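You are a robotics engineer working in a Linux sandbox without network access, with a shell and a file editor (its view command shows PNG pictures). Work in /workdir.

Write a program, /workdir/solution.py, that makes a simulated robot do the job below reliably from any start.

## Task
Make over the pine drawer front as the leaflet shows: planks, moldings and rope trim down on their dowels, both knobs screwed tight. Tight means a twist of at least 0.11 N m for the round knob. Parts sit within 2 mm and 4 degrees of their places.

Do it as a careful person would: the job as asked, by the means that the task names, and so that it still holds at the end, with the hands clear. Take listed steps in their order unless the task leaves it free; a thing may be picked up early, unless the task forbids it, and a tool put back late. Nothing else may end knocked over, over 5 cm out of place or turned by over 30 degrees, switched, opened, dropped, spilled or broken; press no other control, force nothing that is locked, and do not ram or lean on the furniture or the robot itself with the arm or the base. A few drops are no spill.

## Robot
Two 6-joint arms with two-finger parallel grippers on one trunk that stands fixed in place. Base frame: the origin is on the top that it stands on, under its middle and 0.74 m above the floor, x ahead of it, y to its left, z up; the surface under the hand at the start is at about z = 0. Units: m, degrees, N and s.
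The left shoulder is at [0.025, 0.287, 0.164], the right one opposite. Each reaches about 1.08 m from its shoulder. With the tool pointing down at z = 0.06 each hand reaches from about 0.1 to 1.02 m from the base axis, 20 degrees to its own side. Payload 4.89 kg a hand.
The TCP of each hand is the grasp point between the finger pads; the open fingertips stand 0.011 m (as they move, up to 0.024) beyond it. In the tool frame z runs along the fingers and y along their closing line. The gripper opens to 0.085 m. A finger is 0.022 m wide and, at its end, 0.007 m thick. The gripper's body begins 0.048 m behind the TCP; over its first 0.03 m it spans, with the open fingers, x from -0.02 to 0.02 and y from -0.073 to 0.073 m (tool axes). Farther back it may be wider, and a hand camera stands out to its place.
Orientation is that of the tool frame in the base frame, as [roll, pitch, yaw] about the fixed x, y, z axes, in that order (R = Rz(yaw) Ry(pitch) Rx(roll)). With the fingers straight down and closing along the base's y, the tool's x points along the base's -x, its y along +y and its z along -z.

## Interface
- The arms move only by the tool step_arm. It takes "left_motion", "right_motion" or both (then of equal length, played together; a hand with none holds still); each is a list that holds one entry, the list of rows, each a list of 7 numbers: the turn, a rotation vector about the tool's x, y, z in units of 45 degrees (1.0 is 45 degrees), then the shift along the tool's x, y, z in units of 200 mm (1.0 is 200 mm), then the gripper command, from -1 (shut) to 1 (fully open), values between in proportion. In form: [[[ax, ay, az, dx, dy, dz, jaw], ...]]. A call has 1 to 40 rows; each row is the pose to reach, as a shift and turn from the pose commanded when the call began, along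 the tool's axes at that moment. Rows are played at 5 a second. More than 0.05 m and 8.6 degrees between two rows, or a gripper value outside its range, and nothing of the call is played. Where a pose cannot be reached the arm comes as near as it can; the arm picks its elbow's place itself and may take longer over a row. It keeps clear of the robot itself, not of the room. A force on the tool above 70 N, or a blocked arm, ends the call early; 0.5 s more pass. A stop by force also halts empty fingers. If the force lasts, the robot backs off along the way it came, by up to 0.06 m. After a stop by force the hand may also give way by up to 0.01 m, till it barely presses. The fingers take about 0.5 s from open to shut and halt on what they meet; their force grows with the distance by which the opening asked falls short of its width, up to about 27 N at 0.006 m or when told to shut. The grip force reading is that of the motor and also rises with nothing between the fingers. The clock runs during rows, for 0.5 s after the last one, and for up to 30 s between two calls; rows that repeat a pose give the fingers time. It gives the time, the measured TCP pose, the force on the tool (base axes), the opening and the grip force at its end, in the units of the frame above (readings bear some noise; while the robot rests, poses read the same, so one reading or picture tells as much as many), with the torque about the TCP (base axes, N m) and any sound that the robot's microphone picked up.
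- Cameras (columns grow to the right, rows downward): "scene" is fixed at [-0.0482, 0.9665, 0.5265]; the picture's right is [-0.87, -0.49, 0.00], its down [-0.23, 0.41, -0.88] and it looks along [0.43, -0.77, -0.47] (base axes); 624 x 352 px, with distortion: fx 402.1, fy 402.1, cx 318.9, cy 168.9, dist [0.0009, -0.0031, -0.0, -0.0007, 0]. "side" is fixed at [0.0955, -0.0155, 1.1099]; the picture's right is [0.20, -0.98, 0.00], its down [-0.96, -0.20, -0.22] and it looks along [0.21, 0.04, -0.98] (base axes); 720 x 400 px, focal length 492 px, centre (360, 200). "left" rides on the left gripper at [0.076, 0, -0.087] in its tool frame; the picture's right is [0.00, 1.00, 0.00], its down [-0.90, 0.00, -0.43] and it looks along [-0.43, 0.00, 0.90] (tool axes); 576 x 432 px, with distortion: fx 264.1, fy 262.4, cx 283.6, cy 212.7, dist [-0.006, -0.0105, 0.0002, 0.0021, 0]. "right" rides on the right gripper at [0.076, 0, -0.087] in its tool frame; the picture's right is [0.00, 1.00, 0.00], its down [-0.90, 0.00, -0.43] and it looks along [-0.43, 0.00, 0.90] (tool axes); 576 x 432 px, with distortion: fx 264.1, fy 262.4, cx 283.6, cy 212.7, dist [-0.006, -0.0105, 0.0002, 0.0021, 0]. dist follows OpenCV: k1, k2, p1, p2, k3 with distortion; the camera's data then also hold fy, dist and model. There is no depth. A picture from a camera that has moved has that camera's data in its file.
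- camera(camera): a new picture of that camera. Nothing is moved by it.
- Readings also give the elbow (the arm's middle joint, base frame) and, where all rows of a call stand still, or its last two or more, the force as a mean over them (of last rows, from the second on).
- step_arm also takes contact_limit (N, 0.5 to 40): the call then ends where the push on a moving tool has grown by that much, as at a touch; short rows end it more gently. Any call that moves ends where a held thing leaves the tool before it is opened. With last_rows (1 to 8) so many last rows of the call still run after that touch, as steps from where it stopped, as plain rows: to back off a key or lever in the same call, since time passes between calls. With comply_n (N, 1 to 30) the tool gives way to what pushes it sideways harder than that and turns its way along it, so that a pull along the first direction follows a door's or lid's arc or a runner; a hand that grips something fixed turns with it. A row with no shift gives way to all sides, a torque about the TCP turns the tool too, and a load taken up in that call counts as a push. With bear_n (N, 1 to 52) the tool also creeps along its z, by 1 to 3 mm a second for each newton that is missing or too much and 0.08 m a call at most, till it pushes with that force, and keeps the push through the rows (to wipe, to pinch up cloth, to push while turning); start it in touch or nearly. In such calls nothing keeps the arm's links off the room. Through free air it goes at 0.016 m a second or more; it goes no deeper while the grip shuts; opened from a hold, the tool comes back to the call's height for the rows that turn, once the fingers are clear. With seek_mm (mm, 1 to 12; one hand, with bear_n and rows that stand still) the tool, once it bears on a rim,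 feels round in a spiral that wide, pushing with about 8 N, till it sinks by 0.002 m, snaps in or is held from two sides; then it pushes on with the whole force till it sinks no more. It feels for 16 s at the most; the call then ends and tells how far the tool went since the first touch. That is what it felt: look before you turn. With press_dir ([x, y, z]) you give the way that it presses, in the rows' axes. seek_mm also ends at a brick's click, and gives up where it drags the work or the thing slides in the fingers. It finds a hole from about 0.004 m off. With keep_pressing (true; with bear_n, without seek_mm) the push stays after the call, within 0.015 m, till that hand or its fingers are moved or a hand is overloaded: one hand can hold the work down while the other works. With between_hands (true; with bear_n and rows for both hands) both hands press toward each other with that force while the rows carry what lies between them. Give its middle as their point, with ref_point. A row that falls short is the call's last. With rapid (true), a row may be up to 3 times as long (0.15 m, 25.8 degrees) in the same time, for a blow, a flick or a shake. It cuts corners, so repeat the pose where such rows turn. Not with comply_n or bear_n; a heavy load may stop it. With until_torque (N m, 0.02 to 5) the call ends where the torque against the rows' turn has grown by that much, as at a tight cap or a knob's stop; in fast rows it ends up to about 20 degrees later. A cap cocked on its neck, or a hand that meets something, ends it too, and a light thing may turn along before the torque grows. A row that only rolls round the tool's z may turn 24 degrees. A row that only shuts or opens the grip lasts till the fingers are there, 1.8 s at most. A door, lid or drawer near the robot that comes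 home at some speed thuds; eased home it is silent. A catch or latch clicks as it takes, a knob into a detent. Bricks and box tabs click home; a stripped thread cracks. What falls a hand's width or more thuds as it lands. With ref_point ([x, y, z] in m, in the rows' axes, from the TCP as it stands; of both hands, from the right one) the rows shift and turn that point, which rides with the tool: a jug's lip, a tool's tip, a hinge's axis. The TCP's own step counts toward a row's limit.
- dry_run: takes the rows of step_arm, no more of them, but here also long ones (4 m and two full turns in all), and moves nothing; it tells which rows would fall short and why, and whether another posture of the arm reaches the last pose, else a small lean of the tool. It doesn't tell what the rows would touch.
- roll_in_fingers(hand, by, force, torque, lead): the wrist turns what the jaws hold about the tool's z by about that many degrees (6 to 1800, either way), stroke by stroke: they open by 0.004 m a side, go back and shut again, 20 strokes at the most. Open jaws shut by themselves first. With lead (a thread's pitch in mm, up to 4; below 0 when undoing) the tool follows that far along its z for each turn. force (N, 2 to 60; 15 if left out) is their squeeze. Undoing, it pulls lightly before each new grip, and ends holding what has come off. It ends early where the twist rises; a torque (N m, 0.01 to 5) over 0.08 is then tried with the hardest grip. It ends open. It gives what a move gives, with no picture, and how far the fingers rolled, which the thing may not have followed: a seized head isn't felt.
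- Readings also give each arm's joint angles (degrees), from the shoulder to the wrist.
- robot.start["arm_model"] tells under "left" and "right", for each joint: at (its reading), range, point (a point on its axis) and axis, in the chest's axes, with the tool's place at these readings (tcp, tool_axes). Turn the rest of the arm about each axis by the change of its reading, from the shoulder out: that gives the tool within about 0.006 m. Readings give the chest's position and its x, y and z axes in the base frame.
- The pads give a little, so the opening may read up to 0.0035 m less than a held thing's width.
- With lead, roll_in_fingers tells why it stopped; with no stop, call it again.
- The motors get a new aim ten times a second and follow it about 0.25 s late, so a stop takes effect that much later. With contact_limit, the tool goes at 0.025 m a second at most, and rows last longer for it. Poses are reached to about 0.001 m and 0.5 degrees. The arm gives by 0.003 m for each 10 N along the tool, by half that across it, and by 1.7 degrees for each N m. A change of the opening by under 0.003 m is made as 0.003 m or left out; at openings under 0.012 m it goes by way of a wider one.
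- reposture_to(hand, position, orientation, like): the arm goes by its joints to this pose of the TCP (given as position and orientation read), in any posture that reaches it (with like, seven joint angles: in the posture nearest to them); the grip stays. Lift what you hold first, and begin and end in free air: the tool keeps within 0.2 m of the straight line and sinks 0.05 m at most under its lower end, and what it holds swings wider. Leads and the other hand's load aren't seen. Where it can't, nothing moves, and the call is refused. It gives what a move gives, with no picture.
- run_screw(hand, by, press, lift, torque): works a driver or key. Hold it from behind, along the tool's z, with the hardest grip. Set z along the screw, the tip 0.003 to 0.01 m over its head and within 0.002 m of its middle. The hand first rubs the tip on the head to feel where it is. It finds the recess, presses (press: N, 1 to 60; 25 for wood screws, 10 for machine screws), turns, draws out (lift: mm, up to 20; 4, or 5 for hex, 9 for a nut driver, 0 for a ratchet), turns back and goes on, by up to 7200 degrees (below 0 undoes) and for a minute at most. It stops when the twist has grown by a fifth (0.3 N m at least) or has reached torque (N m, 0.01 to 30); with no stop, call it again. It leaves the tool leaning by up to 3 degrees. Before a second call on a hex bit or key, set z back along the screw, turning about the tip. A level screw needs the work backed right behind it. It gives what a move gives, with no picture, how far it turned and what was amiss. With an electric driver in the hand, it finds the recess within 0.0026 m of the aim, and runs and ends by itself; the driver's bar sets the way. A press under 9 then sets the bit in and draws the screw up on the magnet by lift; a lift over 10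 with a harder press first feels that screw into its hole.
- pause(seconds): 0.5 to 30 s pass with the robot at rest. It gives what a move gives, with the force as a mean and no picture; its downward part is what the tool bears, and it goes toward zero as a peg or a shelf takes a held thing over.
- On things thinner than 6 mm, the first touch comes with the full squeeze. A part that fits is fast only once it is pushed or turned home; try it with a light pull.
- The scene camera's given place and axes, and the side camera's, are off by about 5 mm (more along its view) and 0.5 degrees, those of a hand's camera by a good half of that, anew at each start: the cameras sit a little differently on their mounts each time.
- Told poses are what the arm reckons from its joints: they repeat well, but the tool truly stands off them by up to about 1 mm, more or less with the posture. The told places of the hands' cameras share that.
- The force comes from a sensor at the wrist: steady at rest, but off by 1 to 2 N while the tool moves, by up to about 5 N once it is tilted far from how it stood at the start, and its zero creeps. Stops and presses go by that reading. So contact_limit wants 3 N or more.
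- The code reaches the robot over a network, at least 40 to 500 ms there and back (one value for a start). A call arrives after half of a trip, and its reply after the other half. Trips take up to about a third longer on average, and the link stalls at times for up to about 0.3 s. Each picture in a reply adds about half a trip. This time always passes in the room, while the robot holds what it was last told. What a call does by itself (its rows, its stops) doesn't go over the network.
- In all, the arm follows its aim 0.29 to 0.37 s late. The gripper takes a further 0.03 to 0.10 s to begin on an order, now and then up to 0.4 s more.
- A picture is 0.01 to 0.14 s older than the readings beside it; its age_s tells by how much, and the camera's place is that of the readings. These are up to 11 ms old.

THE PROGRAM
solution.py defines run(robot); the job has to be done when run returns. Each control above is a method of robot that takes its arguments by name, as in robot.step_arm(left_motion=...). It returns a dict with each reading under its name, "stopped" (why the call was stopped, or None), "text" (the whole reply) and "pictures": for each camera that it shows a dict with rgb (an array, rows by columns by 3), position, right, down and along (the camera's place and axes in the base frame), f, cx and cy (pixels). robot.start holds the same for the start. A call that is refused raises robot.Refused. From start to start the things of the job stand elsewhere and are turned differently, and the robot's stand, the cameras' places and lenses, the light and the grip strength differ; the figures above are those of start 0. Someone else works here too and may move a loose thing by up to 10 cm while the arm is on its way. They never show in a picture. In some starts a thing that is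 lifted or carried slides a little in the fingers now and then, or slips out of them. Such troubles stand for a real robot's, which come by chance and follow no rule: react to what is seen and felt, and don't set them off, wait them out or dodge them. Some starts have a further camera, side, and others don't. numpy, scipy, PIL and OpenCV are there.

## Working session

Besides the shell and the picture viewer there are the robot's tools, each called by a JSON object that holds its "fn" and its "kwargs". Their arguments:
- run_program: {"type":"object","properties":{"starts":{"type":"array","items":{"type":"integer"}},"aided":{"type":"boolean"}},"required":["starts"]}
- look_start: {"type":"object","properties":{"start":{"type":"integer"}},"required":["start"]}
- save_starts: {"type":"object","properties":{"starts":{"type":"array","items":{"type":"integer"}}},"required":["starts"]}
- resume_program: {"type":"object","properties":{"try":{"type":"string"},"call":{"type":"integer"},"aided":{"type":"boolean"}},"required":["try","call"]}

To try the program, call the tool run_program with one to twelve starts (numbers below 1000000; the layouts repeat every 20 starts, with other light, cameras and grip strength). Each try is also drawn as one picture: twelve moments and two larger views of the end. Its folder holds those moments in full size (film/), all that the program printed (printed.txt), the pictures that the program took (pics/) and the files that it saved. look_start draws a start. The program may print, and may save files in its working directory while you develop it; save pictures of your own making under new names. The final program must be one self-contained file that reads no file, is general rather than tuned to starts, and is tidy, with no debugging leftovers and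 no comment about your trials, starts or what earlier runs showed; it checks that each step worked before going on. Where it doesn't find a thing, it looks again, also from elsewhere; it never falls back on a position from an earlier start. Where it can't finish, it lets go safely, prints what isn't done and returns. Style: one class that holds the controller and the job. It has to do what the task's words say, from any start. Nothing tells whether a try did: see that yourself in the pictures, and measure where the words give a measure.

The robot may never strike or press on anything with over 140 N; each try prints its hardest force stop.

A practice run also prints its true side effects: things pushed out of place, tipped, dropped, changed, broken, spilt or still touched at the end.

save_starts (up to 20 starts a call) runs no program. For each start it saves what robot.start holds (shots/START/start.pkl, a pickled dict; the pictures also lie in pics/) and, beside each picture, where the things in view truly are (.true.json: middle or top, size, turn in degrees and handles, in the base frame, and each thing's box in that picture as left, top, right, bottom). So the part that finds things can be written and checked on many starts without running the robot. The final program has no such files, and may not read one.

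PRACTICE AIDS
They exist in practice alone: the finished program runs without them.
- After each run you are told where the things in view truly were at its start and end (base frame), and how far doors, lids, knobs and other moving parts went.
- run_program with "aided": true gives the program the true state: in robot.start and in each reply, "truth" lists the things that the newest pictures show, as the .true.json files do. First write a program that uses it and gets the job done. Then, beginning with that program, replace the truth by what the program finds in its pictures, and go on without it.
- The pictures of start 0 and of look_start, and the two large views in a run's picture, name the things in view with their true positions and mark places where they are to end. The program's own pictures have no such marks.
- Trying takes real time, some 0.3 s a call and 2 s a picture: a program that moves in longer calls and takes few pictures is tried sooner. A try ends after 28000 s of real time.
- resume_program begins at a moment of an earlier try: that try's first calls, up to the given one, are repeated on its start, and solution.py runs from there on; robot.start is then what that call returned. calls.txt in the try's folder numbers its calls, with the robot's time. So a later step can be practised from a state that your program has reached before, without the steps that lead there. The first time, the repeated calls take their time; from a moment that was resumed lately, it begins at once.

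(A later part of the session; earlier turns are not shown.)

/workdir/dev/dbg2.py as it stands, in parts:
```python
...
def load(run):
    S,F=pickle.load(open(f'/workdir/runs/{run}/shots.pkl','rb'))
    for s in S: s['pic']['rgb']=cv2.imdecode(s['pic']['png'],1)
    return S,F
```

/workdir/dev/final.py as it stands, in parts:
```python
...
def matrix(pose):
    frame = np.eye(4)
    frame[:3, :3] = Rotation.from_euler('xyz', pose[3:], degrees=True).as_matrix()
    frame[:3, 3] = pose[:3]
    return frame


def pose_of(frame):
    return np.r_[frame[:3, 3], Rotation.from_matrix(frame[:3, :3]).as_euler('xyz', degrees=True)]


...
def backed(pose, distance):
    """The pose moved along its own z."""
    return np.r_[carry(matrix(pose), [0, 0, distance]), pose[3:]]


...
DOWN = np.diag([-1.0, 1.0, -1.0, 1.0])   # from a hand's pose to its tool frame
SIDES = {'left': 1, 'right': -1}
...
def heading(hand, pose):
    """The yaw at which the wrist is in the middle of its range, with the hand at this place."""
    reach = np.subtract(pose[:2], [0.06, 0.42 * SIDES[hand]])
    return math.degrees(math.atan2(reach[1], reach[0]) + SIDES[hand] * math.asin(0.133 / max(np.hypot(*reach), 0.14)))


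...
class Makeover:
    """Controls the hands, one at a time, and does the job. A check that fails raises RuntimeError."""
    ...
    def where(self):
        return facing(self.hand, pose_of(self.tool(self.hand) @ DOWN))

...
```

```bash
cd /workdir/dev && sed -n 195,293p ../runs/021_start11/log.txt | cut -c1-210; python3 - <<'E'
import pickle
d=pickle.load(open('/workdir/shots/0/start.pkl','rb'))
import json
print(d['arm_model'])
E
```

```text
[778]   stock long molding [480.0, 68.0, 9.0, 0.0, 0.0, 89.2] 0.85
[778]   stock rope trim [374.0, -274.0, 9.0, 0.0, 0.0, 0.0] 0.67
[778]   stock long molding [460.0, 60.0, 9.0, 0.0, 0.0, 96.9] 0.49
[778]   stock short molding [306.0, -204.0, 9.0, 0.0, 0.0, 0.0] 0.85
[778]   stock short molding [308.0, -150.0, 9.0, 0.0, 0.0, 0.0] 0.85
[778]   stock short molding [448.0, -172.0, 9.0, 0.0, 0.0, 82.7] 0.45
[778]   stock knob [450.0, -152.0, 9.0, 0.0, 0.0, 0.0] 0.87
[778]   stock knob [442.0, -212.0, 9.0, 0.0, 0.0, 0.0] 0.80
[778]   stock knob [350.0, -124.0, 9.0, 0.0, 0.0, 0.0] 0.33
[778] > find long molding call 374
[816]   fit [122, 123, 124, 125, 126, 127] chg [-0.8, -0.6, 0.0, 0.0, 0.0, 0.3] doubt [0.2, 0.0, 0.0] share 0.73 ends 0.25 pins 0 bias -0.20
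[816]   fit [122, 123, 124, 125, 126, 127] chg [0.9, 0.7, 0.0, 0.0, 0.0, 0.3] doubt [0.1, 0.0, 0.0] share 0.95 ends 0.94 pins 0 bias -0.31
[816]   identified [122, 123, 124, 125, 126, 127] ('long molding', [444.7, 69.1, 17.5, -90.0, 0.0, -90.5], 'ASKEW') truth ('long molding', [0.445, 0.069, 0.018], -91.0, 0)
[816] > pick long molding  call 387
[822]   touch above end 14.8 stopped [445.0, 68.9, 47.2, -0.1, 0.2, 89.6] off [0.3, -0.2] [-1.1, -0.4, 2.1] 0.0341
[831] > check_unmoved long molding call 394
[833]   held [-0.7, 8.5, -31.5, -90.0, -0.0, 180.0] 0.0
[833] > let_go call 395
[836]   !! pick the long molding is not gripped well
[836] > recover call 397
[841] === fill long molding call 398 shot 128
[841] > survey call 398
[874]   fit [128, 129, 130, 131, 132, 133, 134, 135] chg [3.5, -0.2, 0.0, 0.0, 0.0, -0.5] doubt [0.0, 0.0, 0.0] share 1.00 ends 1.00 pins 46 bias -0.15
[874]   stock long molding [480.0, 68.0, 9.0, 0.0, 0.0, 89.2] 0.89
[874]   stock long molding [442.0, 68.0, 9.0, 0.0, 0.0, 89.2] 0.87
[874]   stock rope trim [376.0, -276.0, 9.0, 0.0, 0.0, 0.0] 0.65
[874]   stock long molding [358.0, -142.0, 9.0, 0.0, 0.0, 178.5] 0.46
[874]   stock short molding [308.0, -204.0, 9.0, 0.0, 0.0, 177.2] 0.83
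[874]   stock short molding [304.0, -150.0, 9.0, 0.0, 0.0, 177.2] 0.82
[874]   stock short molding [304.0, -184.0, 9.0, 0.0, 0.0, 0.0] 0.52
[874]   stock knob [446.0, -148.0, 9.0, 0.0, 0.0, 0.0] 0.86
[874]   stock knob [444.0, -212.0, 9.0, 0.0, 0.0, 0.0] 0.79
[874]   stock knob [454.0, -172.0, 9.0, 0.0, 0.0, 0.0] 0.36
[874] > find long molding call 415
[911]   fit [136, 137, 138, 139, 140, 141] chg [0.8, -0.3, 0.0, 0.0, 0.0, 0.2] doubt [0.2, 0.0, 0.0] share 0.68 ends 0.15 pins 0 bias 1.41
[911]   fit [136, 137, 138, 139, 140, 141] chg [0.4, 0.6, 0.0, 0.0, 0.0, 0.2] doubt [0.2, 0.0, 0.0] share 0.70 ends 0.23 pins 0 bias 1.23
[911]   search 12654 [479.3, 72.8, 22.2, 85.3, -0.1, 89.6]
[911]   search 14494 [479.4, 69.3, 21.2, 87.8, 0.3, 89.5]
[911]   fit [136, 137, 138, 139, 140, 141] chg [-0.4, -0.5, -1.6, 1.0, -0.1, -0.2] doubt [0.1, 0.0, 0.1] share 0.82 ends 0.87 pins 0 bias -0.91
[911]   fit [136, 137, 138, 139, 140, 141] chg [-0.4, -0.5, -1.6, -1.3, -0.1, -0.2] doubt [0.1, 0.0, 0.1] share 0.82 ends 0.87 pins 0 bias -0.91
[911]   identified [136, 137, 138, 139, 140, 141] ('long molding', [479.8, 68.9, 19.6, 88.7, 0.2, 89.3], 'ASKEW') truth ('long molding', [0.48, 0.068, 0.02], 89.0, 90)
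[911] > pick long molding  call 428
[928]   touch above end 8.6 stopped [479.9, 69.0, 42.9, 0.1, 0.1, 89.6] off [0.1, 0.0] [-0.9, 0.1, 1.6] 0.0273
[936] > check_unmoved long molding call 435
[938]   held [-0.1, 8.5, -23.3, 90.0, 0.0, -0.0] 0.0167
[942] > hand_over call 438
[950] > take_over   call 440
[960]   held [50.0, 0.0, -29.5, 0.0, 0.0, 180.0] 0.0216
[974] > recover call 448
[974] > lay_aside call 448
[983]   touch above end 9.6 stopped [318.3, 280.0, 38.1, 0.1, 0.1, -0.0] off [0.3, -0.0] [-0.7, 0.2, 3.9] 0.0216
[983] > let_go call 451
[991] === fill long molding call 454 shot 142
[991] > survey call 454
[1028]   fit [142, 143, 144, 145, 146, 147, 148, 149, 150, 151] chg [-0.6, -0.3, 0.0, 0.0, 0.0, -0.4] doubt [0.0, 0.0, 0.0] share 1.00 ends 1.00 pins 51 bias -0.14
[1028]   stock long molding [368.0, 282.0, 9.0, 0.0, 0.0, 0.0] 0.88
[1028]   stock long molding [444.0, 70.0, 9.0, 0.0, 0.0, 89.2] 0.88
[1028]   stock rope trim [376.0, -276.0, 9.0, 0.0, 0.0, 0.0] 0.68
[1028]   stock long molding [328.0, -206.0, 9.0, 0.0, 0.0, 178.5] 0.46
[1028]   stock short molding [306.0, -204.0, 9.0, 0.0, 0.0, 0.0] 0.85
[1028]   stock short molding [308.0, -150.0, 9.0, 0.0, 0.0, 0.0] 0.84
[1028]   stock short molding [448.0, -172.0, 9.0, 0.0, 0.0, 82.7] 0.46
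[1028]   stock knob [450.0, -152.0, 9.0, 0.0, 0.0, 0.0] 0.89
[1028]   stock knob [440.0, -214.0, 9.0, 0.0, 0.0, 0.0] 0.80
[1028]   stock knob [346.0, -124.0, 9.0, 0.0, 0.0, 0.0] 0.32
[1028] > find long molding call 475
[1065]   fit [152, 153, 154, 155, 156, 157] chg [4.1, -1.7, 0.0, 0.0, 0.0, 0.1] doubt [0.2, 0.0, 0.0] share 0.66 ends 0.21 pins 0 bias -0.14
[1065]   fit [152, 153, 154, 155, 156, 157] chg [-0.8, 1.8, 0.0, 0.0, 0.0, 0.1] doubt [0.1, 0.0, 0.0] share 0.92 ends 0.92 pins 0 bias -0.32
[1065]   identified [152, 153, 154, 155, 156, 157] ('long molding', [368.8, 280.2, 17.5, 0.0, 0.0, 180.1], 'flat') truth ('long molding', [0.369, 0.28, 0.018], -180.0, 0)
[1065] > pick long molding  call 488
[1072]   text 490 left hand out of reach, approached as far as the arm can: row 4 (row 4: joint 6 at its end (1 is at the shoulder); short by 0.004 m and 3.0 degrees)
[1074]   text 491 left hand out of reach, approached as far as the arm can: row 6 (row 6: joint 6 at its end (1 is at the shoulder); short by 0.006 m and 1.0 degrees)
[1076]   touch above end 43.5 free [370.5, 276.3, 85.4, -0.5, 0.0, -177.4] off [1.7, -3.9] [0.6, 0.6, 0.2] 0.0343
[1077] > check_unmoved long molding call 492
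[1077]   fit [158] chg [0.0, -0.3, 0.0, 0.0, 0.0, -0.0] doubt [0.0, 0.1, 0.0] share 0.96 ends 0.00 pins 0 bias 0.03
[1077]   text 494 left hand out of reach, approached as far as the arm can: row 2 (row 2: joint 6 at its end (1 is at the shoulder); short by 0.004 m and 2.0 degrees)
[1079]   text 495 left hand out of reach, approached as far as the arm can: row 5 (row 5: joint 6 at its end (1 is at the shoulder); short by 0.006 m and 1.0 degrees)
[1082]   touch above end 48.6 free [369.9, 275.4, 90.5, -0.5, 0.0, -177.9] off [1.1, -4.8] [0.4, 0.4, 0.2] 0.0273
[1083] > check_unmoved long molding call 496
[1083]   fit [159] chg [0.0, 0.0, 0.0, 0.0, 0.0, -0.2] doubt [0.0, 0.1, 0.0] share 0.96 ends 0.00 pins 0 bias 0.06
[1083]   text 498 left hand out of reach, approached as far as the arm can: row 4 (row 4: joint 6 at its end (1 is at the shoulder); short by 0.021 m and 1.0 degrees)
[1085]   text 499 left hand out of reach, approached as far as the arm can: row 11 (row 11: joint 6 at its end (1 is at the shoulder); short by 0.005 m and 1.0 degrees)
[1089]   touch above end 30.3 free [267.4, 275.1, 72.2, -0.8, 0.1, -178.8] off [22.5, -4.8] [0.7, 0.4, -0.3] 0.0343
[1090] > check_unmoved long molding call 500
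[1090]   fit [160] chg [0.0, -0.1, 0.0, 0.0, 0.0, -0.1] doubt [0.0, 0.1, 0.0] share 0.92 ends 0.00 pins 0 bias 0.00
[1090]   text 502 left hand out of reach, approached as far as the arm can: row 3 (row 3: joint 6 at its end (1 is at the shoulder); short by 0.022 m and 1.0 degrees)
[1093]   text 503 left hand out of reach, approached as far as the arm can: row 11 (row 11: joint 6 at its end (1 is at the shoulder); short by 0.006 m and 1.0 degrees)
[1096]   text 504 left hand out of reach, approached as far as the arm can: row 11 (row 11: joint 6 at its end (1 is at the shoulder); short by 0.006 m and 1.0 degrees)
[1099]   touch above end 34.0 free [401.6, 273.2, 75.9, -1.3, -0.3, -178.3] off [-91.1, -7.2] [-0.1, 0.5, 0.1] 0.0343
[1101] > check_unmoved long molding call 505
[1101]   fit [161] chg [0.0, 0.0, 0.0, 0.0, 0.0, -0.1] doubt [0.0, 0.1, 0.0] share 0.93 ends 0.00 pins 0 bias 0.01
[1101] > shove long molding call 506
[1107]   text 508 left hand out of reach, approached as far as the arm can: row 2 (row 2: the arm would meet the robot's body; short by 0.011 m and 9.0 degrees)
[1108]   text 509 left hand out of reach, approached as far as the arm can: row 1 (row 1: the arm would meet the robot's body; short by 0.005 m and 2.0 degrees)
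[1110]   touch above end 72.0 free [217.4, 285.5, 108.8, -0.2, -0.5, -29.6] off [36.1, -2.3] [1.0, 0.4, -0.3] 0.0
[1110]   text 510 left hand out of reach, approached as far as the arm can: row 1 (row 1: the arm would meet the robot's body; short by 0.007 m and 6.0 degrees)
[1114]   touch above end 0.2 free [256.2, 288.1, 111.0, 0.0, 0.2, 0.1] off [-0.1, 0.1] [0.0, 0.4, -0.3] 0.0
[1115]   !! pick the fingers had no room beside the long molding
[1115] > recover call 512
{'left': {'at': [14.82, 5.49, 0.0, 89.05, 94.57, 89.98, 14.86], 'range': [[-170.0, 170.0], [-95.0, 112.0], [0.0, 0.0], [2.0, 164.0], [-66.0, 273.0], [-170.0, 170.0], [-175.0, 175.0]], 'point': [[0.06, 0.42, 0.0], [0.0247, 0.2866, 0.0], [0.0247, 0.2866, 0.0], [0.0975, 0.4028, 0.4231], [0.4753, 0.3029, 0.392], [0.4428, 0.1801, 0.392], [0.5395, 0.1545, 0.292]], 'axis': [[0.0, 0.0, -1.0], [0.2558, 0.9667, 0.0], [0.0, 0.0, 0.0], [0.2558, 0.9667, 0.0], [-0.2558, -0.9667, 0.0], [0.9667, -0.2558, 0.0004], [-0.0003, 0.0005, 1.0]], 'slides': [False, False, False, False, False, False, False], 'tcp': [0.5396, 0.1544, 0.15], 'tool_axes': [[-1.0, -0.0007, -0.0003], [-0.0007, 1.0, -0.0005], [0.0003, -0.0005, -1.0]]}, 'right': {'at': [-0.78, -1.85, 0.0, 95.51, 93.65, 90.0, -0.8], 'range': [[-170.0, 170.0], [-95.0, 112.0], [0.0, 0.0], [2.0, 164.0], [-66.0, 273.0], [-170.0, 170.0], [-175.0, 175.0]], 'point': [[0.06, -0.42, 0.0], [0.0619, -0.282, 0.0], [0.0619, -0.282, 0.0], [0.0464, -0.4128, 0.4248], [0.4376, -0.4181, 0.3998], [0.4393, -0.2911, 0.3998], [0.5392, -0.2925, 0.2998]], 'axis': [[0.0, 0.0, 1.0], [0.0135, 0.9999, 0.0], [0.0, 0.0, 0.0], [0.0135, 0.9999, 0.0], [-0.0135, -0.9999, 0.0], [-0.9999, 0.0135, 0.0003], [-0.0003, 0.0, -1.0]], 'slides': [False, False, False, False, False, False, False], 'tcp': [0.5392, -0.2925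, 0.1577], 'tool_axes': [[-1.0, -0.0005, 0.0003], [-0.0005, 1.0, 0.0], [-0.0003, 0.0, -1.0]]}}
```

```bash
cd /workdir/dev && python3 - <<'E'
import json,glob,pickle,numpy as np
for s in range(20):
    f=sorted(glob.glob(f'/workdir/shots/{s}/**/*scene*.true.json',recursive=True))
    if not f: print(s,'none'); continue
    T=json.load(open(f[0]))
    T=T if isinstance(T,list) else T.get('things',T)
    if s==0: print([t['name'] for t in T]); print(T[0])
    print(s,[(t['name'][:9],t.get('centre',t.get('top')),t.get('yaw')) for t in T if any(w in t['name'] for w in('board','wall','leaflet','front'))])
E
grep -h -B3 "forearm" ../runs/021_start*/log.txt | cut -c1-260 | head -30
```

```text
['pine drawer front', 'long molding', 'long molding', 'short molding', 'short molding', 'drilled plank', 'dark plank', 'dark plank', 'rope trim', 'round knob', 'round knob', 'drawer front leaflet', 'drawer front work board']
{'name': 'pine drawer front', 'centre': [0.298, 0.073, 0.028], 'size': [0.34, 0.166, 0.038], 'yaw': -89.0, 'tilt': 0, 'foot_top_z': [0.009, 0.047], 'box': [312, 140, 419, 214]}
0 [('pine draw', [0.298, 0.073, 0.028], -89.0), ('drawer fr', [0.678, 0.114, 0.133], -89.0), ('drawer fr', [0.363, 0.074, 0.005], -89.0)]
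1 [('pine draw', [0.297, 0.081, 0.028], -93.0), ('drawer fr', [0.673, 0.071, 0.133], -90.0), ('drawer fr', [0.361, 0.077, 0.005], -93.0)]
2 [('pine draw', [0.307, 0.055, 0.028], 87.0), ('drawer fr', [0.682, 0.076, 0.133], -90.0), ('drawer fr', [0.387, 0.076, 0.005], -90.0)]
3 [('pine draw', [0.31, 0.02, 0.028], -91.0), ('drawer fr', [0.682, 0.01, 0.133], -90.0), ('drawer fr', [0.375, 0.019, 0.005], -91.0)]
4 [('pine draw', [0.325, 0.022, 0.028], -91.0), ('drawer fr', [0.684, 0.039, 0.133], -90.0), ('drawer fr', [0.39, 0.021, 0.005], -91.0)]
5 [('pine draw', [0.303, 0.072, 0.028], -89.0), ('drawer fr', [0.682, 0.076, 0.133], -90.0)]
6 [('pine draw', [0.292, 0.07, 0.028], -90.0), ('drawer fr', [0.679, 0.047, 0.133], -89.0), ('drawer fr', [0.357, 0.069, 0.005], -90.0)]
7 [('pine draw', [0.272, 0.076, 0.028], -90.0), ('drawer fr', [0.628, 0.069, 0.133], -90.0), ('drawer fr', [0.337, 0.076, 0.005], -90.0)]
8 [('pine draw', [0.322, 0.076, 0.028], -90.0), ('drawer fr', [0.677, 0.081, 0.133], -89.0), ('drawer fr', [0.387, 0.076, 0.005], -90.0)]
9 [('pine draw', [0.293, 0.072, 0.028], -91.0), ('drawer fr', [0.667, 0.064, 0.133], -88.0), ('drawer fr', [0.358, 0.071, 0.005], -91.0)]
10 [('pine draw', [0.272, 0.076, 0.028], -90.0), ('drawer fr', [0.633, 0.101, 0.133], -90.0), ('drawer fr', [0.337, 0.076, 0.005], -90.0)]
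11 [('pine draw', [0.314, 0.071, 0.028], -91.0), ('drawer fr', [0.68, 0.102, 0.133], -89.0), ('drawer fr', [0.379, 0.07, 0.005], -91.0)]
12 [('pine draw', [0.266, 0.069, 0.028], -89.0), ('drawer fr', [0.632, 0.076, 0.133], -90.0), ('drawer fr', [0.331, 0.07, 0.005], -89.0)]
13 [('pine draw', [0.254, 0.02, 0.028], -90.0), ('drawer fr', [0.632, -0.068, 0.133], -90.0), ('drawer fr', [0.319, 0.02, 0.005], -90.0)]
14 [('pine draw', [0.298, 0.076, 0.028], -90.0), ('drawer fr', [0.667, 0.046, 0.133], -86.0), ('drawer fr', [0.363, 0.076, 0.005], -90.0)]
15 [('pine draw', [0.315, 0.073, 0.028], -91.0), ('drawer fr', [0.682, 0.076, 0.133], -90.0), ('drawer fr', [0.38, 0.071, 0.005], -91.0)]
16 [('pine draw', [0.277, 0.025, 0.028], -90.0), ('drawer fr', [0.632, 0.026, 0.133], -90.0), ('drawer fr', [0.342, 0.025, 0.005], -90.0)]
17 [('pine draw', [0.322, 0.076, 0.028], -90.0), ('drawer fr', [0.679, 0.108, 0.133], -92.0), ('drawer fr', [0.387, 0.076, 0.005], -90.0)]
18 [('pine draw', [0.296, -0.025, 0.028], -90.0), ('drawer fr', [0.673, -0.008, 0.133], -93.0), ('drawer fr', [0.361, -0.025, 0.005], -90.0)]
19 [('pine draw', [0.306, 0.071, 0.028], -88.0), ('drawer fr', [0.678, 0.163, 0.133], -88.0), ('drawer fr', [0.371, 0.073, 0.005], -88.0)]
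[580] > recover call 336
[584] === fill long molding call 337 shot 107
[584] > survey call 337
[594]   !! survey stopped in row 2 (right hand): the arm was blocked (forearm on something outside); the commanded pose is now the measured one
[594] > recover call 346
[598] === fill long molding call 347 shot 111
[598] > survey call 347
[607]   !! survey stopped in row 8 (right hand): the arm was blocked (forearm on something outside); the commanded pose is now the measured one
--
[633] > recover call 370
[637] === fill long molding call 371 shot 120
[637] > survey call 371
[646]   !! survey stopped in row 8 (right hand): the arm was blocked (forearm on something outside); the commanded pose is now the measured one
--
[364] > recover call 176
[368] === fill drilled plank call 177 shot 56
[368] > survey call 177
[383]   !! survey stopped in row 2 (right hand): the arm was blocked (forearm on something outside); the commanded pose is now the measured one
[383] > recover call 186
[387] === fill drilled plank call 187 shot 60
[387] > survey call 187
[401]   !! survey stopped in row 2 (right hand): the arm was blocked (forearm on something outside); the commanded pose is now the measured one
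--
[720] > recover call 344
[724] === fill long molding call 345 shot 109
[724] > survey call 345
[738]   !! survey stopped in row 8 (right hand): the arm was blocked (forearm on something outside); the commanded pose is now the measured one
--
[1936] > recover call 896
[1940] === fill long molding call 897 shot 290
```

View /workdir/start0/pics/000_scene.png

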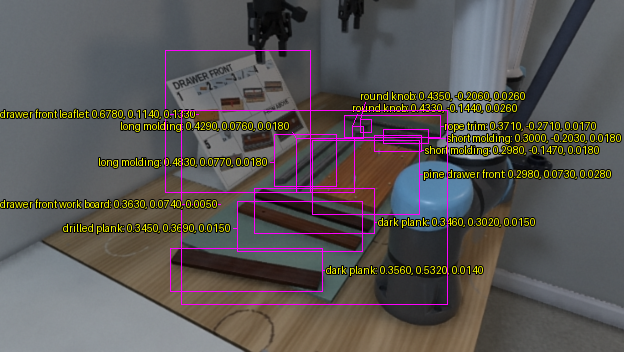

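```bash
cd /workdir/dev && cat > t27.py <<'E'
import pickle,glob,numpy as np,math,json,re
from final import *
def forearm(hand,pose):
    wrist=backed(pose,0.142)[:3]
    yaw=math.radians(heading(hand,wrist))
    reach=math.sqrt(max(np.sum((wrist[:2]-[0.06,0.42*SIDES[hand]])**2)-0.133**2,1e-4))-0.1
    rise=wrist[2]+0.1-0.164
    span=math.hypot(reach,rise)
    elbow=0.425*math.sin(math.atan2(reach,rise)-math.acos(min((0.0269+span**2)/(0.85*span),1)))
    return np.array([0.06,0.42*SIDES[hand]])+np.outer([elbow,reach],[math.cos(yaw),math.sin(yaw)])
BY={}
for s in range(20):
    T=json.load(open(sorted(glob.glob(f'/workdir/shots/{s}/**/*scene*.true.json',recursive=True))[0]))
    T=T if isinstance(T,list) else T['things']
    BY[s]=next((t['centre'][1] for t in T if 'board' in t['name']),0.074)
if __name__=='__main__':
  for r in sorted(glob.glob('/workdir/runs/0[12]*/shots.pkl')):
    s=int(re.search(r'start(\d+)',r)[1])%20
    S=[x for x in pickle.load(open(r,'rb'))[0] if x.get('hand')=='right']
    if not S: continue
    rows=[]
    for x in S:
        R=x['read']; p=pose_of(matrix(np.r_[R['right_position'],R['right_orientation']])@DOWN)
        f=forearm('right',p); rows.append([*(f[0]-R['right_elbow'][:2]),f[0,1]-BY[s],f[1,1]-BY[s],*p[:3]])
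    rows=np.array(rows)
    print(r.split('/')[3],np.abs(rows[:,:2]).max(0).round(3),'elbow',rows[rows[:,2].argmin(),[2,4,5,6]].round(3),'wrist',rows[rows[:,3].argmin(),[3,4,5,6]].round(3))
  for p in [(0.27,-0.15,0.28),(0.30,-0.35,0.28),(0.30,-0.33,0.25),(0.3,-0.07,0.25),(0.27,-0.17,0.28),(0.30,-0.38,.28),(0.53,-0.40,0.11),(0.5,-0.32,0.55),(0.4,-0.2,0.4),(0.36,-0.12,0.28),(0.36,-0.15,0.25)]:
    print(p,forearm('right',np.r_[p,0,0,0]).round(3).tolist())
E
python3 t27.py; grep -h -A0 "forearm" ../runs/021_start*/printed.txt | sort | uniq -c | cut -c1-200; grep -h -B1 -A1 -i "blocked" ../runs/021_start9/calls.txt | head -12 | cut -c1-300
```

```text
010_start1 [0.013 0.012] elbow [-0.545  0.3   -0.07   0.251] wrist [-0.529  0.46  -0.33   0.251]
011_start1 [0.013 0.011] elbow [-0.544  0.3   -0.07   0.25 ] wrist [-0.528  0.459 -0.33   0.25 ]
012_start1 [0.014 0.011] elbow [-0.582  0.27  -0.17   0.28 ] wrist [-0.567  0.52  -0.38   0.31 ]
012_start3 [0.015 0.013] elbow [-0.487  0.3   -0.07   0.25 ] wrist [-0.47   0.461 -0.33   0.25 ]
012_start4 [0.015 0.013] elbow [-0.526  0.27  -0.17   0.28 ] wrist [-0.511  0.521 -0.38   0.31 ]
012_start6 [0.012 0.011] elbow [-0.537  0.299 -0.07   0.25 ] wrist [-0.521  0.46  -0.331  0.25 ]
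013_start3 [0.023 0.021] elbow [-0.487  0.3   -0.07   0.25 ] wrist [-0.47  0.46 -0.33  0.25]
014_start3 [0.005 0.008] elbow [-0.486  0.3   -0.07   0.25 ] wrist [-0.47  0.46 -0.33  0.25]
015_start3 [0.007 0.008] elbow [-0.487  0.3   -0.07   0.25 ] wrist [-0.47  0.46 -0.33  0.25]
016_start3 [0.007 0.01 ] elbow [-0.487  0.301 -0.07   0.25 ] wrist [-0.47  0.46 -0.33  0.25]
017_start0 [0.014 0.013] elbow [-0.579  0.27  -0.17   0.28 ] wrist [-0.564  0.52  -0.38   0.31 ]
017_start1 [0.013 0.012] elbow [-0.582  0.27  -0.17   0.28 ] wrist [-0.576  0.556 -0.389  0.115]
017_start2 [0.013 0.012] elbow [-0.581  0.27  -0.169  0.28 ] wrist [-0.57   0.603 -0.38   0.152]
017_start4 [0.016 0.013] elbow [-0.526  0.27  -0.17   0.28 ] wrist [-0.556  0.604 -0.434  0.146]
019_start2 [0.004 0.007] elbow [-0.521  0.347 -0.145  0.14 ] wrist [-0.384  0.347 -0.146  0.138]
020_start7 [0.013 0.012] elbow [-0.581  0.27  -0.17   0.279] wrist [-0.566  0.521 -0.38   0.31 ]
020_start8 [0.015 0.012] elbow [-0.581  0.269 -0.17   0.28 ] wrist [-0.567  0.521 -0.381  0.31 ]
021_start10 [0.013 0.011] elbow [-0.582  0.27  -0.151  0.28 ] wrist [-0.537  0.52  -0.341  0.31 ]
021_start11 [0.014 0.012] elbow [-0.575  0.271 -0.15   0.28 ] wrist [-0.531  0.519 -0.341  0.31 ]
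021_start9 [0.014 0.011] elbow [-0.577  0.27  -0.15   0.28 ] wrist [-0.532  0.52  -0.342  0.31 ]
(0.27, -0.15, 0.28) [[-0.093, -0.506], [0.248, -0.315]]
(0.3, -0.35, 0.28) [[-0.208, -0.344], [0.167, -0.451]]
(0.3, -0.33, 0.25) [[-0.208, -0.369], [0.177, -0.442]]
(0.3, -0.07, 0.25) [[-0.003, -0.468], [0.301, -0.236]]
(0.27, -0.17, 0.28) [[-0.114, -0.505], [0.238, -0.333]]
(0.3, -0.38, 0.28) [[-0.202, -0.305], [0.155, -0.462]]
(0.53, -0.4, 0.11) [[0.097, -0.429], [0.401, -0.505]]
(0.5, -0.32, 0.55) [[0.056, -0.42], [0.39, -0.445]]
(0.4, -0.2, 0.4) [[-0.041, -0.445], [0.334, -0.353]]
(0.36, -0.12, 0.28) [[-0.016, -0.458], [0.331, -0.284]]
(0.36, -0.15, 0.25) [[-0.034, -0.459], [0.319, -0.311]]
      5 --
      2 drilled plank: stopped in row 2 (right hand): the arm was blocked (forearm on something outside); the commanded pose is now the measured one
      1 drilled plank: stopped in row 8 (right hand): the arm was blocked (forearm on something outside); the commanded pose is now the measured one
      2 long molding: stopped in row 2 (right hand): the arm was blocked (forearm on something outside); the commanded pose is now the measured one
      3 long molding: stopped in row 8 (right hand): the arm was blocked (forearm on something outside); the commanded pose is now the measured one
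```

```bash
cd /workdir/dev && cat > t28.py <<'E'
from t27 import *
xs=np.arange(0.12,0.64,0.04)
for z in (0.04,0.11,0.28):
    print('z',z,'   ',' '.join('%4d'%(x*1000+.5) for x in xs))
    for y in np.arange(0.2,-0.46,-0.05):
        print('y %5.2f    '%y,' '.join('%4d'%(1000*(forearm('right',np.r_[x,y,z,0,0,0])[:,1].min()+0.546)) if math.hypot(x-0.06,y+0.42)>0.2 else '   .' for x in xs))
E
python3 t28.py
```

```text
z 0.04      120  160  200  240  280  320  360  400  440  480  520  560  600
y  0.20      324  323  323  323  324  326  328  330  333  335  338  341  344
y  0.15      289  288  289  290  292  294  297  300  303  306  310  313  316
y  0.10      253  253  254  257  260  263  267  271  275  278  282  285  289
y  0.05      215  216  219  223  228  232  237  242  247  251  255  259  263
y  0.00      174  178  183  189  196  202  209  215  220  225  230  234  238
y -0.05      131  138  147  156  165  174  182  189  196  201  206  211  214
y -0.10       84   96  111  124  137  149  158  167  174  180  185  189  192
y -0.15       33   56   78   98  115  128  139  148  155  160  165  169  172
y -0.20      -13   25   57   83  102  116  126  134  140  145  148  151  154
y -0.25        .    .   70   92  106  116  122  127  130  132  134  136  137
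y -0.30        .    .    .  120  119  118  117  116  116  116  115  115  115
y -0.35        .    .    .    .   99   92   87   84   81   79   78   76   75
y -0.40        .    .    .    .   85   70   61   54   49   45   41   39   36
y -0.45        .    .    .    .   71   50   35   25   17   11    6    2    0
z 0.11      120  160  200  240  280  320  360  400  440  480  520  560  600
y  0.20      289  289  291  293  296  300  305  309  314  319  324  329  335
y  0.15      249  250  252  256  260  265  271  276  282  288  293  299  304
y  0.10      207  209  213  218  225  231  238  245  252  258  264  270  276
y  0.05      163  167  174  181  189  198  206  215  223  230  237  243  249
y  0.00      117  124  133  144  155  166  177  187  196  204  212  218  224
y -0.05       69   80   94  109  124  137  150  162  172  181  189  195  202
y -0.10       19   37   58   78   97  114  128  141  152  161  169  175  181
y -0.15      -26    1   30   56   78   97  113  126  136  145  152  158  163
y -0.20      -54  -13   22   52   75   93  107  118  127  134  139  144  147
y -0.25        .    .   56   78   94  105  113  119  124  127  130  132  134
y -0.30        .    .    .  120  119  118  117  116  116  116  115  115  115
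y -0.35        .    .    .    .   99   92   87   84   81   79   78   76   75
y -0.40        .    .    .    .   85   70   61   54   49   45   41   39   36
y -0.45        .    .    .    .   71   50   35   25   17   11    6    2    0
z 0.28      120  160  200  240  280  320  360  400  440  480  520  560  600
y  0.20      239  242  245  251  257  265  273  282  291  301  311  322  336
y  0.15      192  195  200  207  215  224  234  244  254  264  274  285  296
y  0.10      144  149  156  165  175  186  197  208  219  230  241  252  262
y  0.05       96  104  113  125  137  150  163  176  188  200  211  222  232
y  0.00       50   60   73   88  103  118  133  148  161  174  185  196  206
y -0.05        5   20   37   55   74   92  109  125  139  152  164  174  184
y -0.10      -33  -13    9   32   53   74   92  108  122  135  146  156  165
y -0.15      -61  -32   -4   22   45   66   84   99  113  124  134  142  150
y -0.20      -64  -27    5   32   55   73   88  100  111  119  127  133  138
y -0.25        .    .   54   72   86   97  105  111  117  121  124  127  130
y -0.30        .    .    .  120  119  118  117  116  116  116  115  115  115
y -0.35        .    .    .    .   99   92   87   84   81   79   78   76   75
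y -0.40        .    .    .    .   85   70   61   54   49   45   41   39   36
y -0.45        .    .    .    .   71   50   35   25   17   11    6    2    0
```

```bash
cd /workdir/dev && cat t24.py t23.py show.py; cat > ex9.py <<'E'

def run(robot):
    j = Makeover(robot); j.hand = 'left'; j.aim = j.where()
    back = np.linalg.inv(matrix(j.aim) @ DOWN)
    for z in (0.035, 0.11):
        for phi in (-60, -30, 0, 30):
            for turn in (0, 80, -80):
                res = None
                for r in (0.26, 0.24, 0.22, 0.20, 0.18, 0.16):
                    p = np.r_[0.06 + r * math.cos(math.radians(phi)), 0.42 + r * math.sin(math.radians(phi)), z, 0, 0, 0]
                    p[5] = heading('left', p) + turn
                    q = np.r_[0.06 + .35 * math.cos(math.radians(phi)), 0.42 + .35 * math.sin(math.radians(phi)), z, 0, 0, p[5]]
                    rows = []
                    for pose in (q, p):
                        f = back @ matrix(pose) @ DOWN
                        rows.append(np.r_[Rotation.from_matrix(f[:3, :3]).as_rotvec(degrees=True) / 45, f[:3, 3] / 0.2, 0].tolist())
                    t = robot.dry_run(left_motion=[rows])['text']
                    if 'short' in t and 'no row' not in t and 'would meet' in t or 'at its end' in t: res = (r, t[:150].replace('\n', ' ')); break
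                print(z, phi, turn, res and res[0], (res[1] if res else t[:100]) if turn == 0 and phi == 0 else '')
E
cat final.py ex9.py > ../solution.py
```

```text
from dbg2 import *
import sys,glob
# re-run identify on logged non-flat cases
for a in sys.argv[1:]:
    run,_,sel=a.partition(':'); S,F=load(run); I=pickle.load(open(f'/workdir/runs/{run}/ids.pkl','rb'))
    for r in I:
        if (sel and str(r['views'][0]) not in sel.split(',')) or (not sel and r['got'] and r['got'][2] and r['truth'][3]==0): continue
        g,names,known,gr=r['args']
        if gr is True or gr is False or isinstance(gr,np.bool_): gr=BOARD_TOP*bool(gr)
        t0=time.time(); p=identify([view_of(S[i]) for i in r['views']],g,names,known,gr)
        print(run,r['views'][0],p and (p.name,np.round(mm(middle_of(p.kind,p.pose)),1).tolist(),'tilt %.0f'%np.degrees(np.arccos(matrix(p.pose)[2,2])),bool(p.flat)),'truth',r['truth'],'%.0fs'%(time.time()-t0))
from dbg2 import *
import sys
run=sys.argv[1]; S,F=load(run); I=pickle.load(open(f'/workdir/runs/{run}/ids.pkl','rb'))
r=next(r for r in I if r['views'][0]==int(sys.argv[2])); k=KINDS[r['got'][0]]
ims=[]
for i in r['views']:
    v=view_of(S[i]); ims.append(draw(v,[(k.bodies,r['got'][1])],mask=False,gain=1.3))
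for i in r['views']:
    v=view_of(S[i]); t=tints_in(v,r['args'][2],0.45)[...,list(TINTS).index(k.tint)]
    v.image=np.dstack([t*255]*3); ims.append(draw(v,[(k.bodies,r['got'][1])],mask=False,gain=1))
sheet(ims,4,sc=0.4)
from dbg2 import *
import sys
# show.py cols scale run:i,j,k ...   (draws the last fit that used each shot)
ims=[]
for a in sys.argv[3:]:
    run,idx=a.split(':'); S,F=load(run)
    for i in idx.split(','):
        plain=i.endswith('p'); i=int(i.rstrip('p')); v=view_of(S[i]); f=[f for f in F if i in f['views']]
        ims.append(draw(v,[(f[-1]['bodies'],f[-1]['pose'])] if f and not plain else [],mask=False,text=f'{run} {i}'))
sheet(ims,int(sys.argv[1]),sc=float(sys.argv[2]))
```

{"fn": "run_program", "kwargs": {"starts": [0], "aided": true}}

```text
start 0: the program ran to its end; ended at 14 s after 72 calls; force stops 0; side effects: none; picture: runs/022_start0/film.png
truly, at the start (base frame, m): pine drawer front middle [0.298, 0.073, 0.028], turned -89.0 degrees; long molding middle [0.429, 0.076, 0.018], turned -89.0 degrees; long molding middle [0.483, 0.077, 0.018], turned 91.0 degrees; short molding middle [0.298, -0.147, 0.018], turned -179.0 degrees; short molding middle [0.3, -0.203, 0.018], turned 1.0 degrees; drilled plank middle [0.345, 0.369, 0.015], turned 1.0 degrees; dark plank middle [0.346, 0.302, 0.015], turned 1.0 degrees; dark plank middle [0.356, 0.532, 0.014], turned 13.0 degrees; rope trim middle [0.371, -0.271, 0.017], turned 1.0 degrees; round knob middle [0.433, -0.144, 0.026], turned -89.0 degrees; round knob middle [0.435, -0.206, 0.026], turned -89.0 degrees; drawer front leaflet middle [0.678, 0.114, 0.133], turned -89.0 degrees; drawer front work board middle [0.363, 0.074, 0.005], turned -89.0 degrees
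truly, at the end (base frame, m): pine drawer front middle [0.298, 0.073, 0.028], turned -89.0 degrees; long molding middle [0.429, 0.076, 0.018], turned -89.0 degrees; long molding middle [0.483, 0.077, 0.018], turned 91.0 degrees; short molding middle [0.298, -0.147, 0.018], turned -179.0 degrees; short molding middle [0.3, -0.203, 0.018], turned 1.0 degrees; drilled plank middle [0.345, 0.369, 0.015], turned 1.0 degrees; dark plank middle [0.346, 0.302, 0.015], turned 1.0 degrees; dark plank middle [0.356, 0.532, 0.014], turned 13.0 degrees; rope trim middle [0.371, -0.271, 0.017], turned 1.0 degrees; round knob middle [0.433, -0.144, 0.026], turned -89.0 degrees; round knob middle [0.435, -0.206, 0.026], turned -89.0 degrees; drawer front leaflet middle [0.678, 0.114, 0.133], turned -89.0 degrees; drawer front work board middle [0.363, 0.074, 0.005], turned -89.0 degrees
0.035 -60 0 0.24 
0.035 -60 80 0.24 
0.035 -60 -80 0.24 
0.035 -30 0 0.24 
0.035 -30 80 0.24 
0.035 -30 -80 0.24 
0.035 0 0 0.24 left hand would fall short: row 2 (row 2: the arm would meet the robot's body; short by 0.003 m and 0.0 degrees; no clear posture reaches the last pos
0.035 0 80 0.24 
0.035 0 -80 0.24 
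0.035 30 0 0.24 
0.035 30 80 0.24 
0.035 30 -80 0.24 
0.11 -60 0 0.2 
0.11 -60 80 0.2 
0.11 -60 -80 0.2 
0.11 -30 0 0.2 
0.11 -30 80 0.2 
0.11 -30 -80 0.2 
0.11 0 0 0.2 left hand would fall short: row 2 (row 2: the arm would meet the robot's body; short by 0.016 m and 0.0 degrees; no clear posture reaches the last pos
0.11 0 80 0.2 
0.11 0 -80 0.2 
0.11 30 0 0.2 
0.11 30 80 0.2 
0.11 30 -80 0.2
```

```bash
cd /workdir/dev && python3 - <<'E'
import json,glob,math
for s in range(20):
    T=json.load(open(sorted(glob.glob(f'/workdir/shots/{s}/**/*scene*.true.json',recursive=True))[0]))
    T=T if isinstance(T,list) else T['things']
    print(s,'L',sorted(round(math.dist(t['centre'][:2],(0.06,0.42)),3) for t in T if 'drawer' not in t['name'])[:3],'R',sorted((round(math.dist(t['centre'][:2],(0.06,-0.42)),3),t['name'][:5],t['centre'][:2]) for t in T if 'drawer' not in t['name'])[:2])
E
python3 t23.py 021_start11 122
```

```text
0 L [0.29, 0.309, 0.316] R [(0.324, 'short', [0.3, -0.203]), (0.345, 'rope ', [0.371, -0.271])]
1 L [0.309, 0.309, 0.322] R [(0.313, 'short', [0.277, -0.194]), (0.323, 'rope ', [0.344, -0.267])]
2 L [0.316, 0.319, 0.336] R [(0.339, 'short', [0.317, -0.199]), (0.36, 'rope ', [0.387, -0.269])]
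3 L [0.31, 0.325, 0.352] R [(0.291, 'short', [0.3, -0.255]), (0.323, 'rope ', [0.369, -0.326])]
4 L [0.324, 0.338, 0.363] R [(0.306, 'short', [0.317, -0.253]), (0.34, 'rope ', [0.386, -0.324])]
5 L [0.293, 0.297, 0.314] R [(0.328, 'short', [0.306, -0.203]), (0.35, 'rope ', [0.377, -0.271])]
6 L [0.288, 0.293, 0.312] R [(0.311, 'short', [0.285, -0.205]), (0.327, 'rope ', [0.354, -0.276])]
7 L [0.266, 0.269, 0.289] R [(0.303, 'short', [0.267, -0.199]), (0.315, 'rope ', [0.337, -0.269])]
8 L [0.319, 0.326, 0.336] R [(0.339, 'short', [0.317, -0.199]), (0.36, 'rope ', [0.387, -0.269])]
9 L [0.29, 0.295, 0.313] R [(0.313, 'short', [0.285, -0.203]), (0.351, 'rope ', [0.374, -0.263])]
10 L [0.266, 0.269, 0.289] R [(0.303, 'short', [0.267, -0.199]), (0.315, 'rope ', [0.337, -0.269])]
11 L [0.311, 0.315, 0.332] R [(0.327, 'short', [0.307, -0.205]), (0.348, 'rope ', [0.376, -0.275])]
12 L [0.254, 0.261, 0.284] R [(0.296, 'short', [0.265, -0.206]), (0.312, 'rope ', [0.336, -0.275])]
13 L [0.249, 0.267, 0.3] R [(0.251, 'short', [0.249, -0.255]), (0.276, 'rope ', [0.319, -0.325])]
14 L [0.294, 0.297, 0.314] R [(0.32, 'short', [0.292, -0.199]), (0.337, 'rope ', [0.361, -0.269])]
15 L [0.314, 0.317, 0.334] R [(0.318, 'short', [0.287, -0.198]), (0.347, 'rope ', [0.374, -0.273])]
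16 L [0.271, 0.289, 0.318] R [(0.27, 'short', [0.27, -0.25]), (0.297, 'rope ', [0.34, -0.32])]
17 L [0.316, 0.319, 0.336] R [(0.339, 'short', [0.317, -0.199]), (0.36, 'rope ', [0.387, -0.269])]
18 L [0.298, 0.324, 0.36] R [(0.262, 'short', [0.293, -0.301]), (0.291, 'short', [0.293, -0.245])]
19 L [0.289, 0.296, 0.317] R [(0.33, 'short', [0.309, -0.204]), (0.353, 'rope ', [0.381, -0.272])]
```

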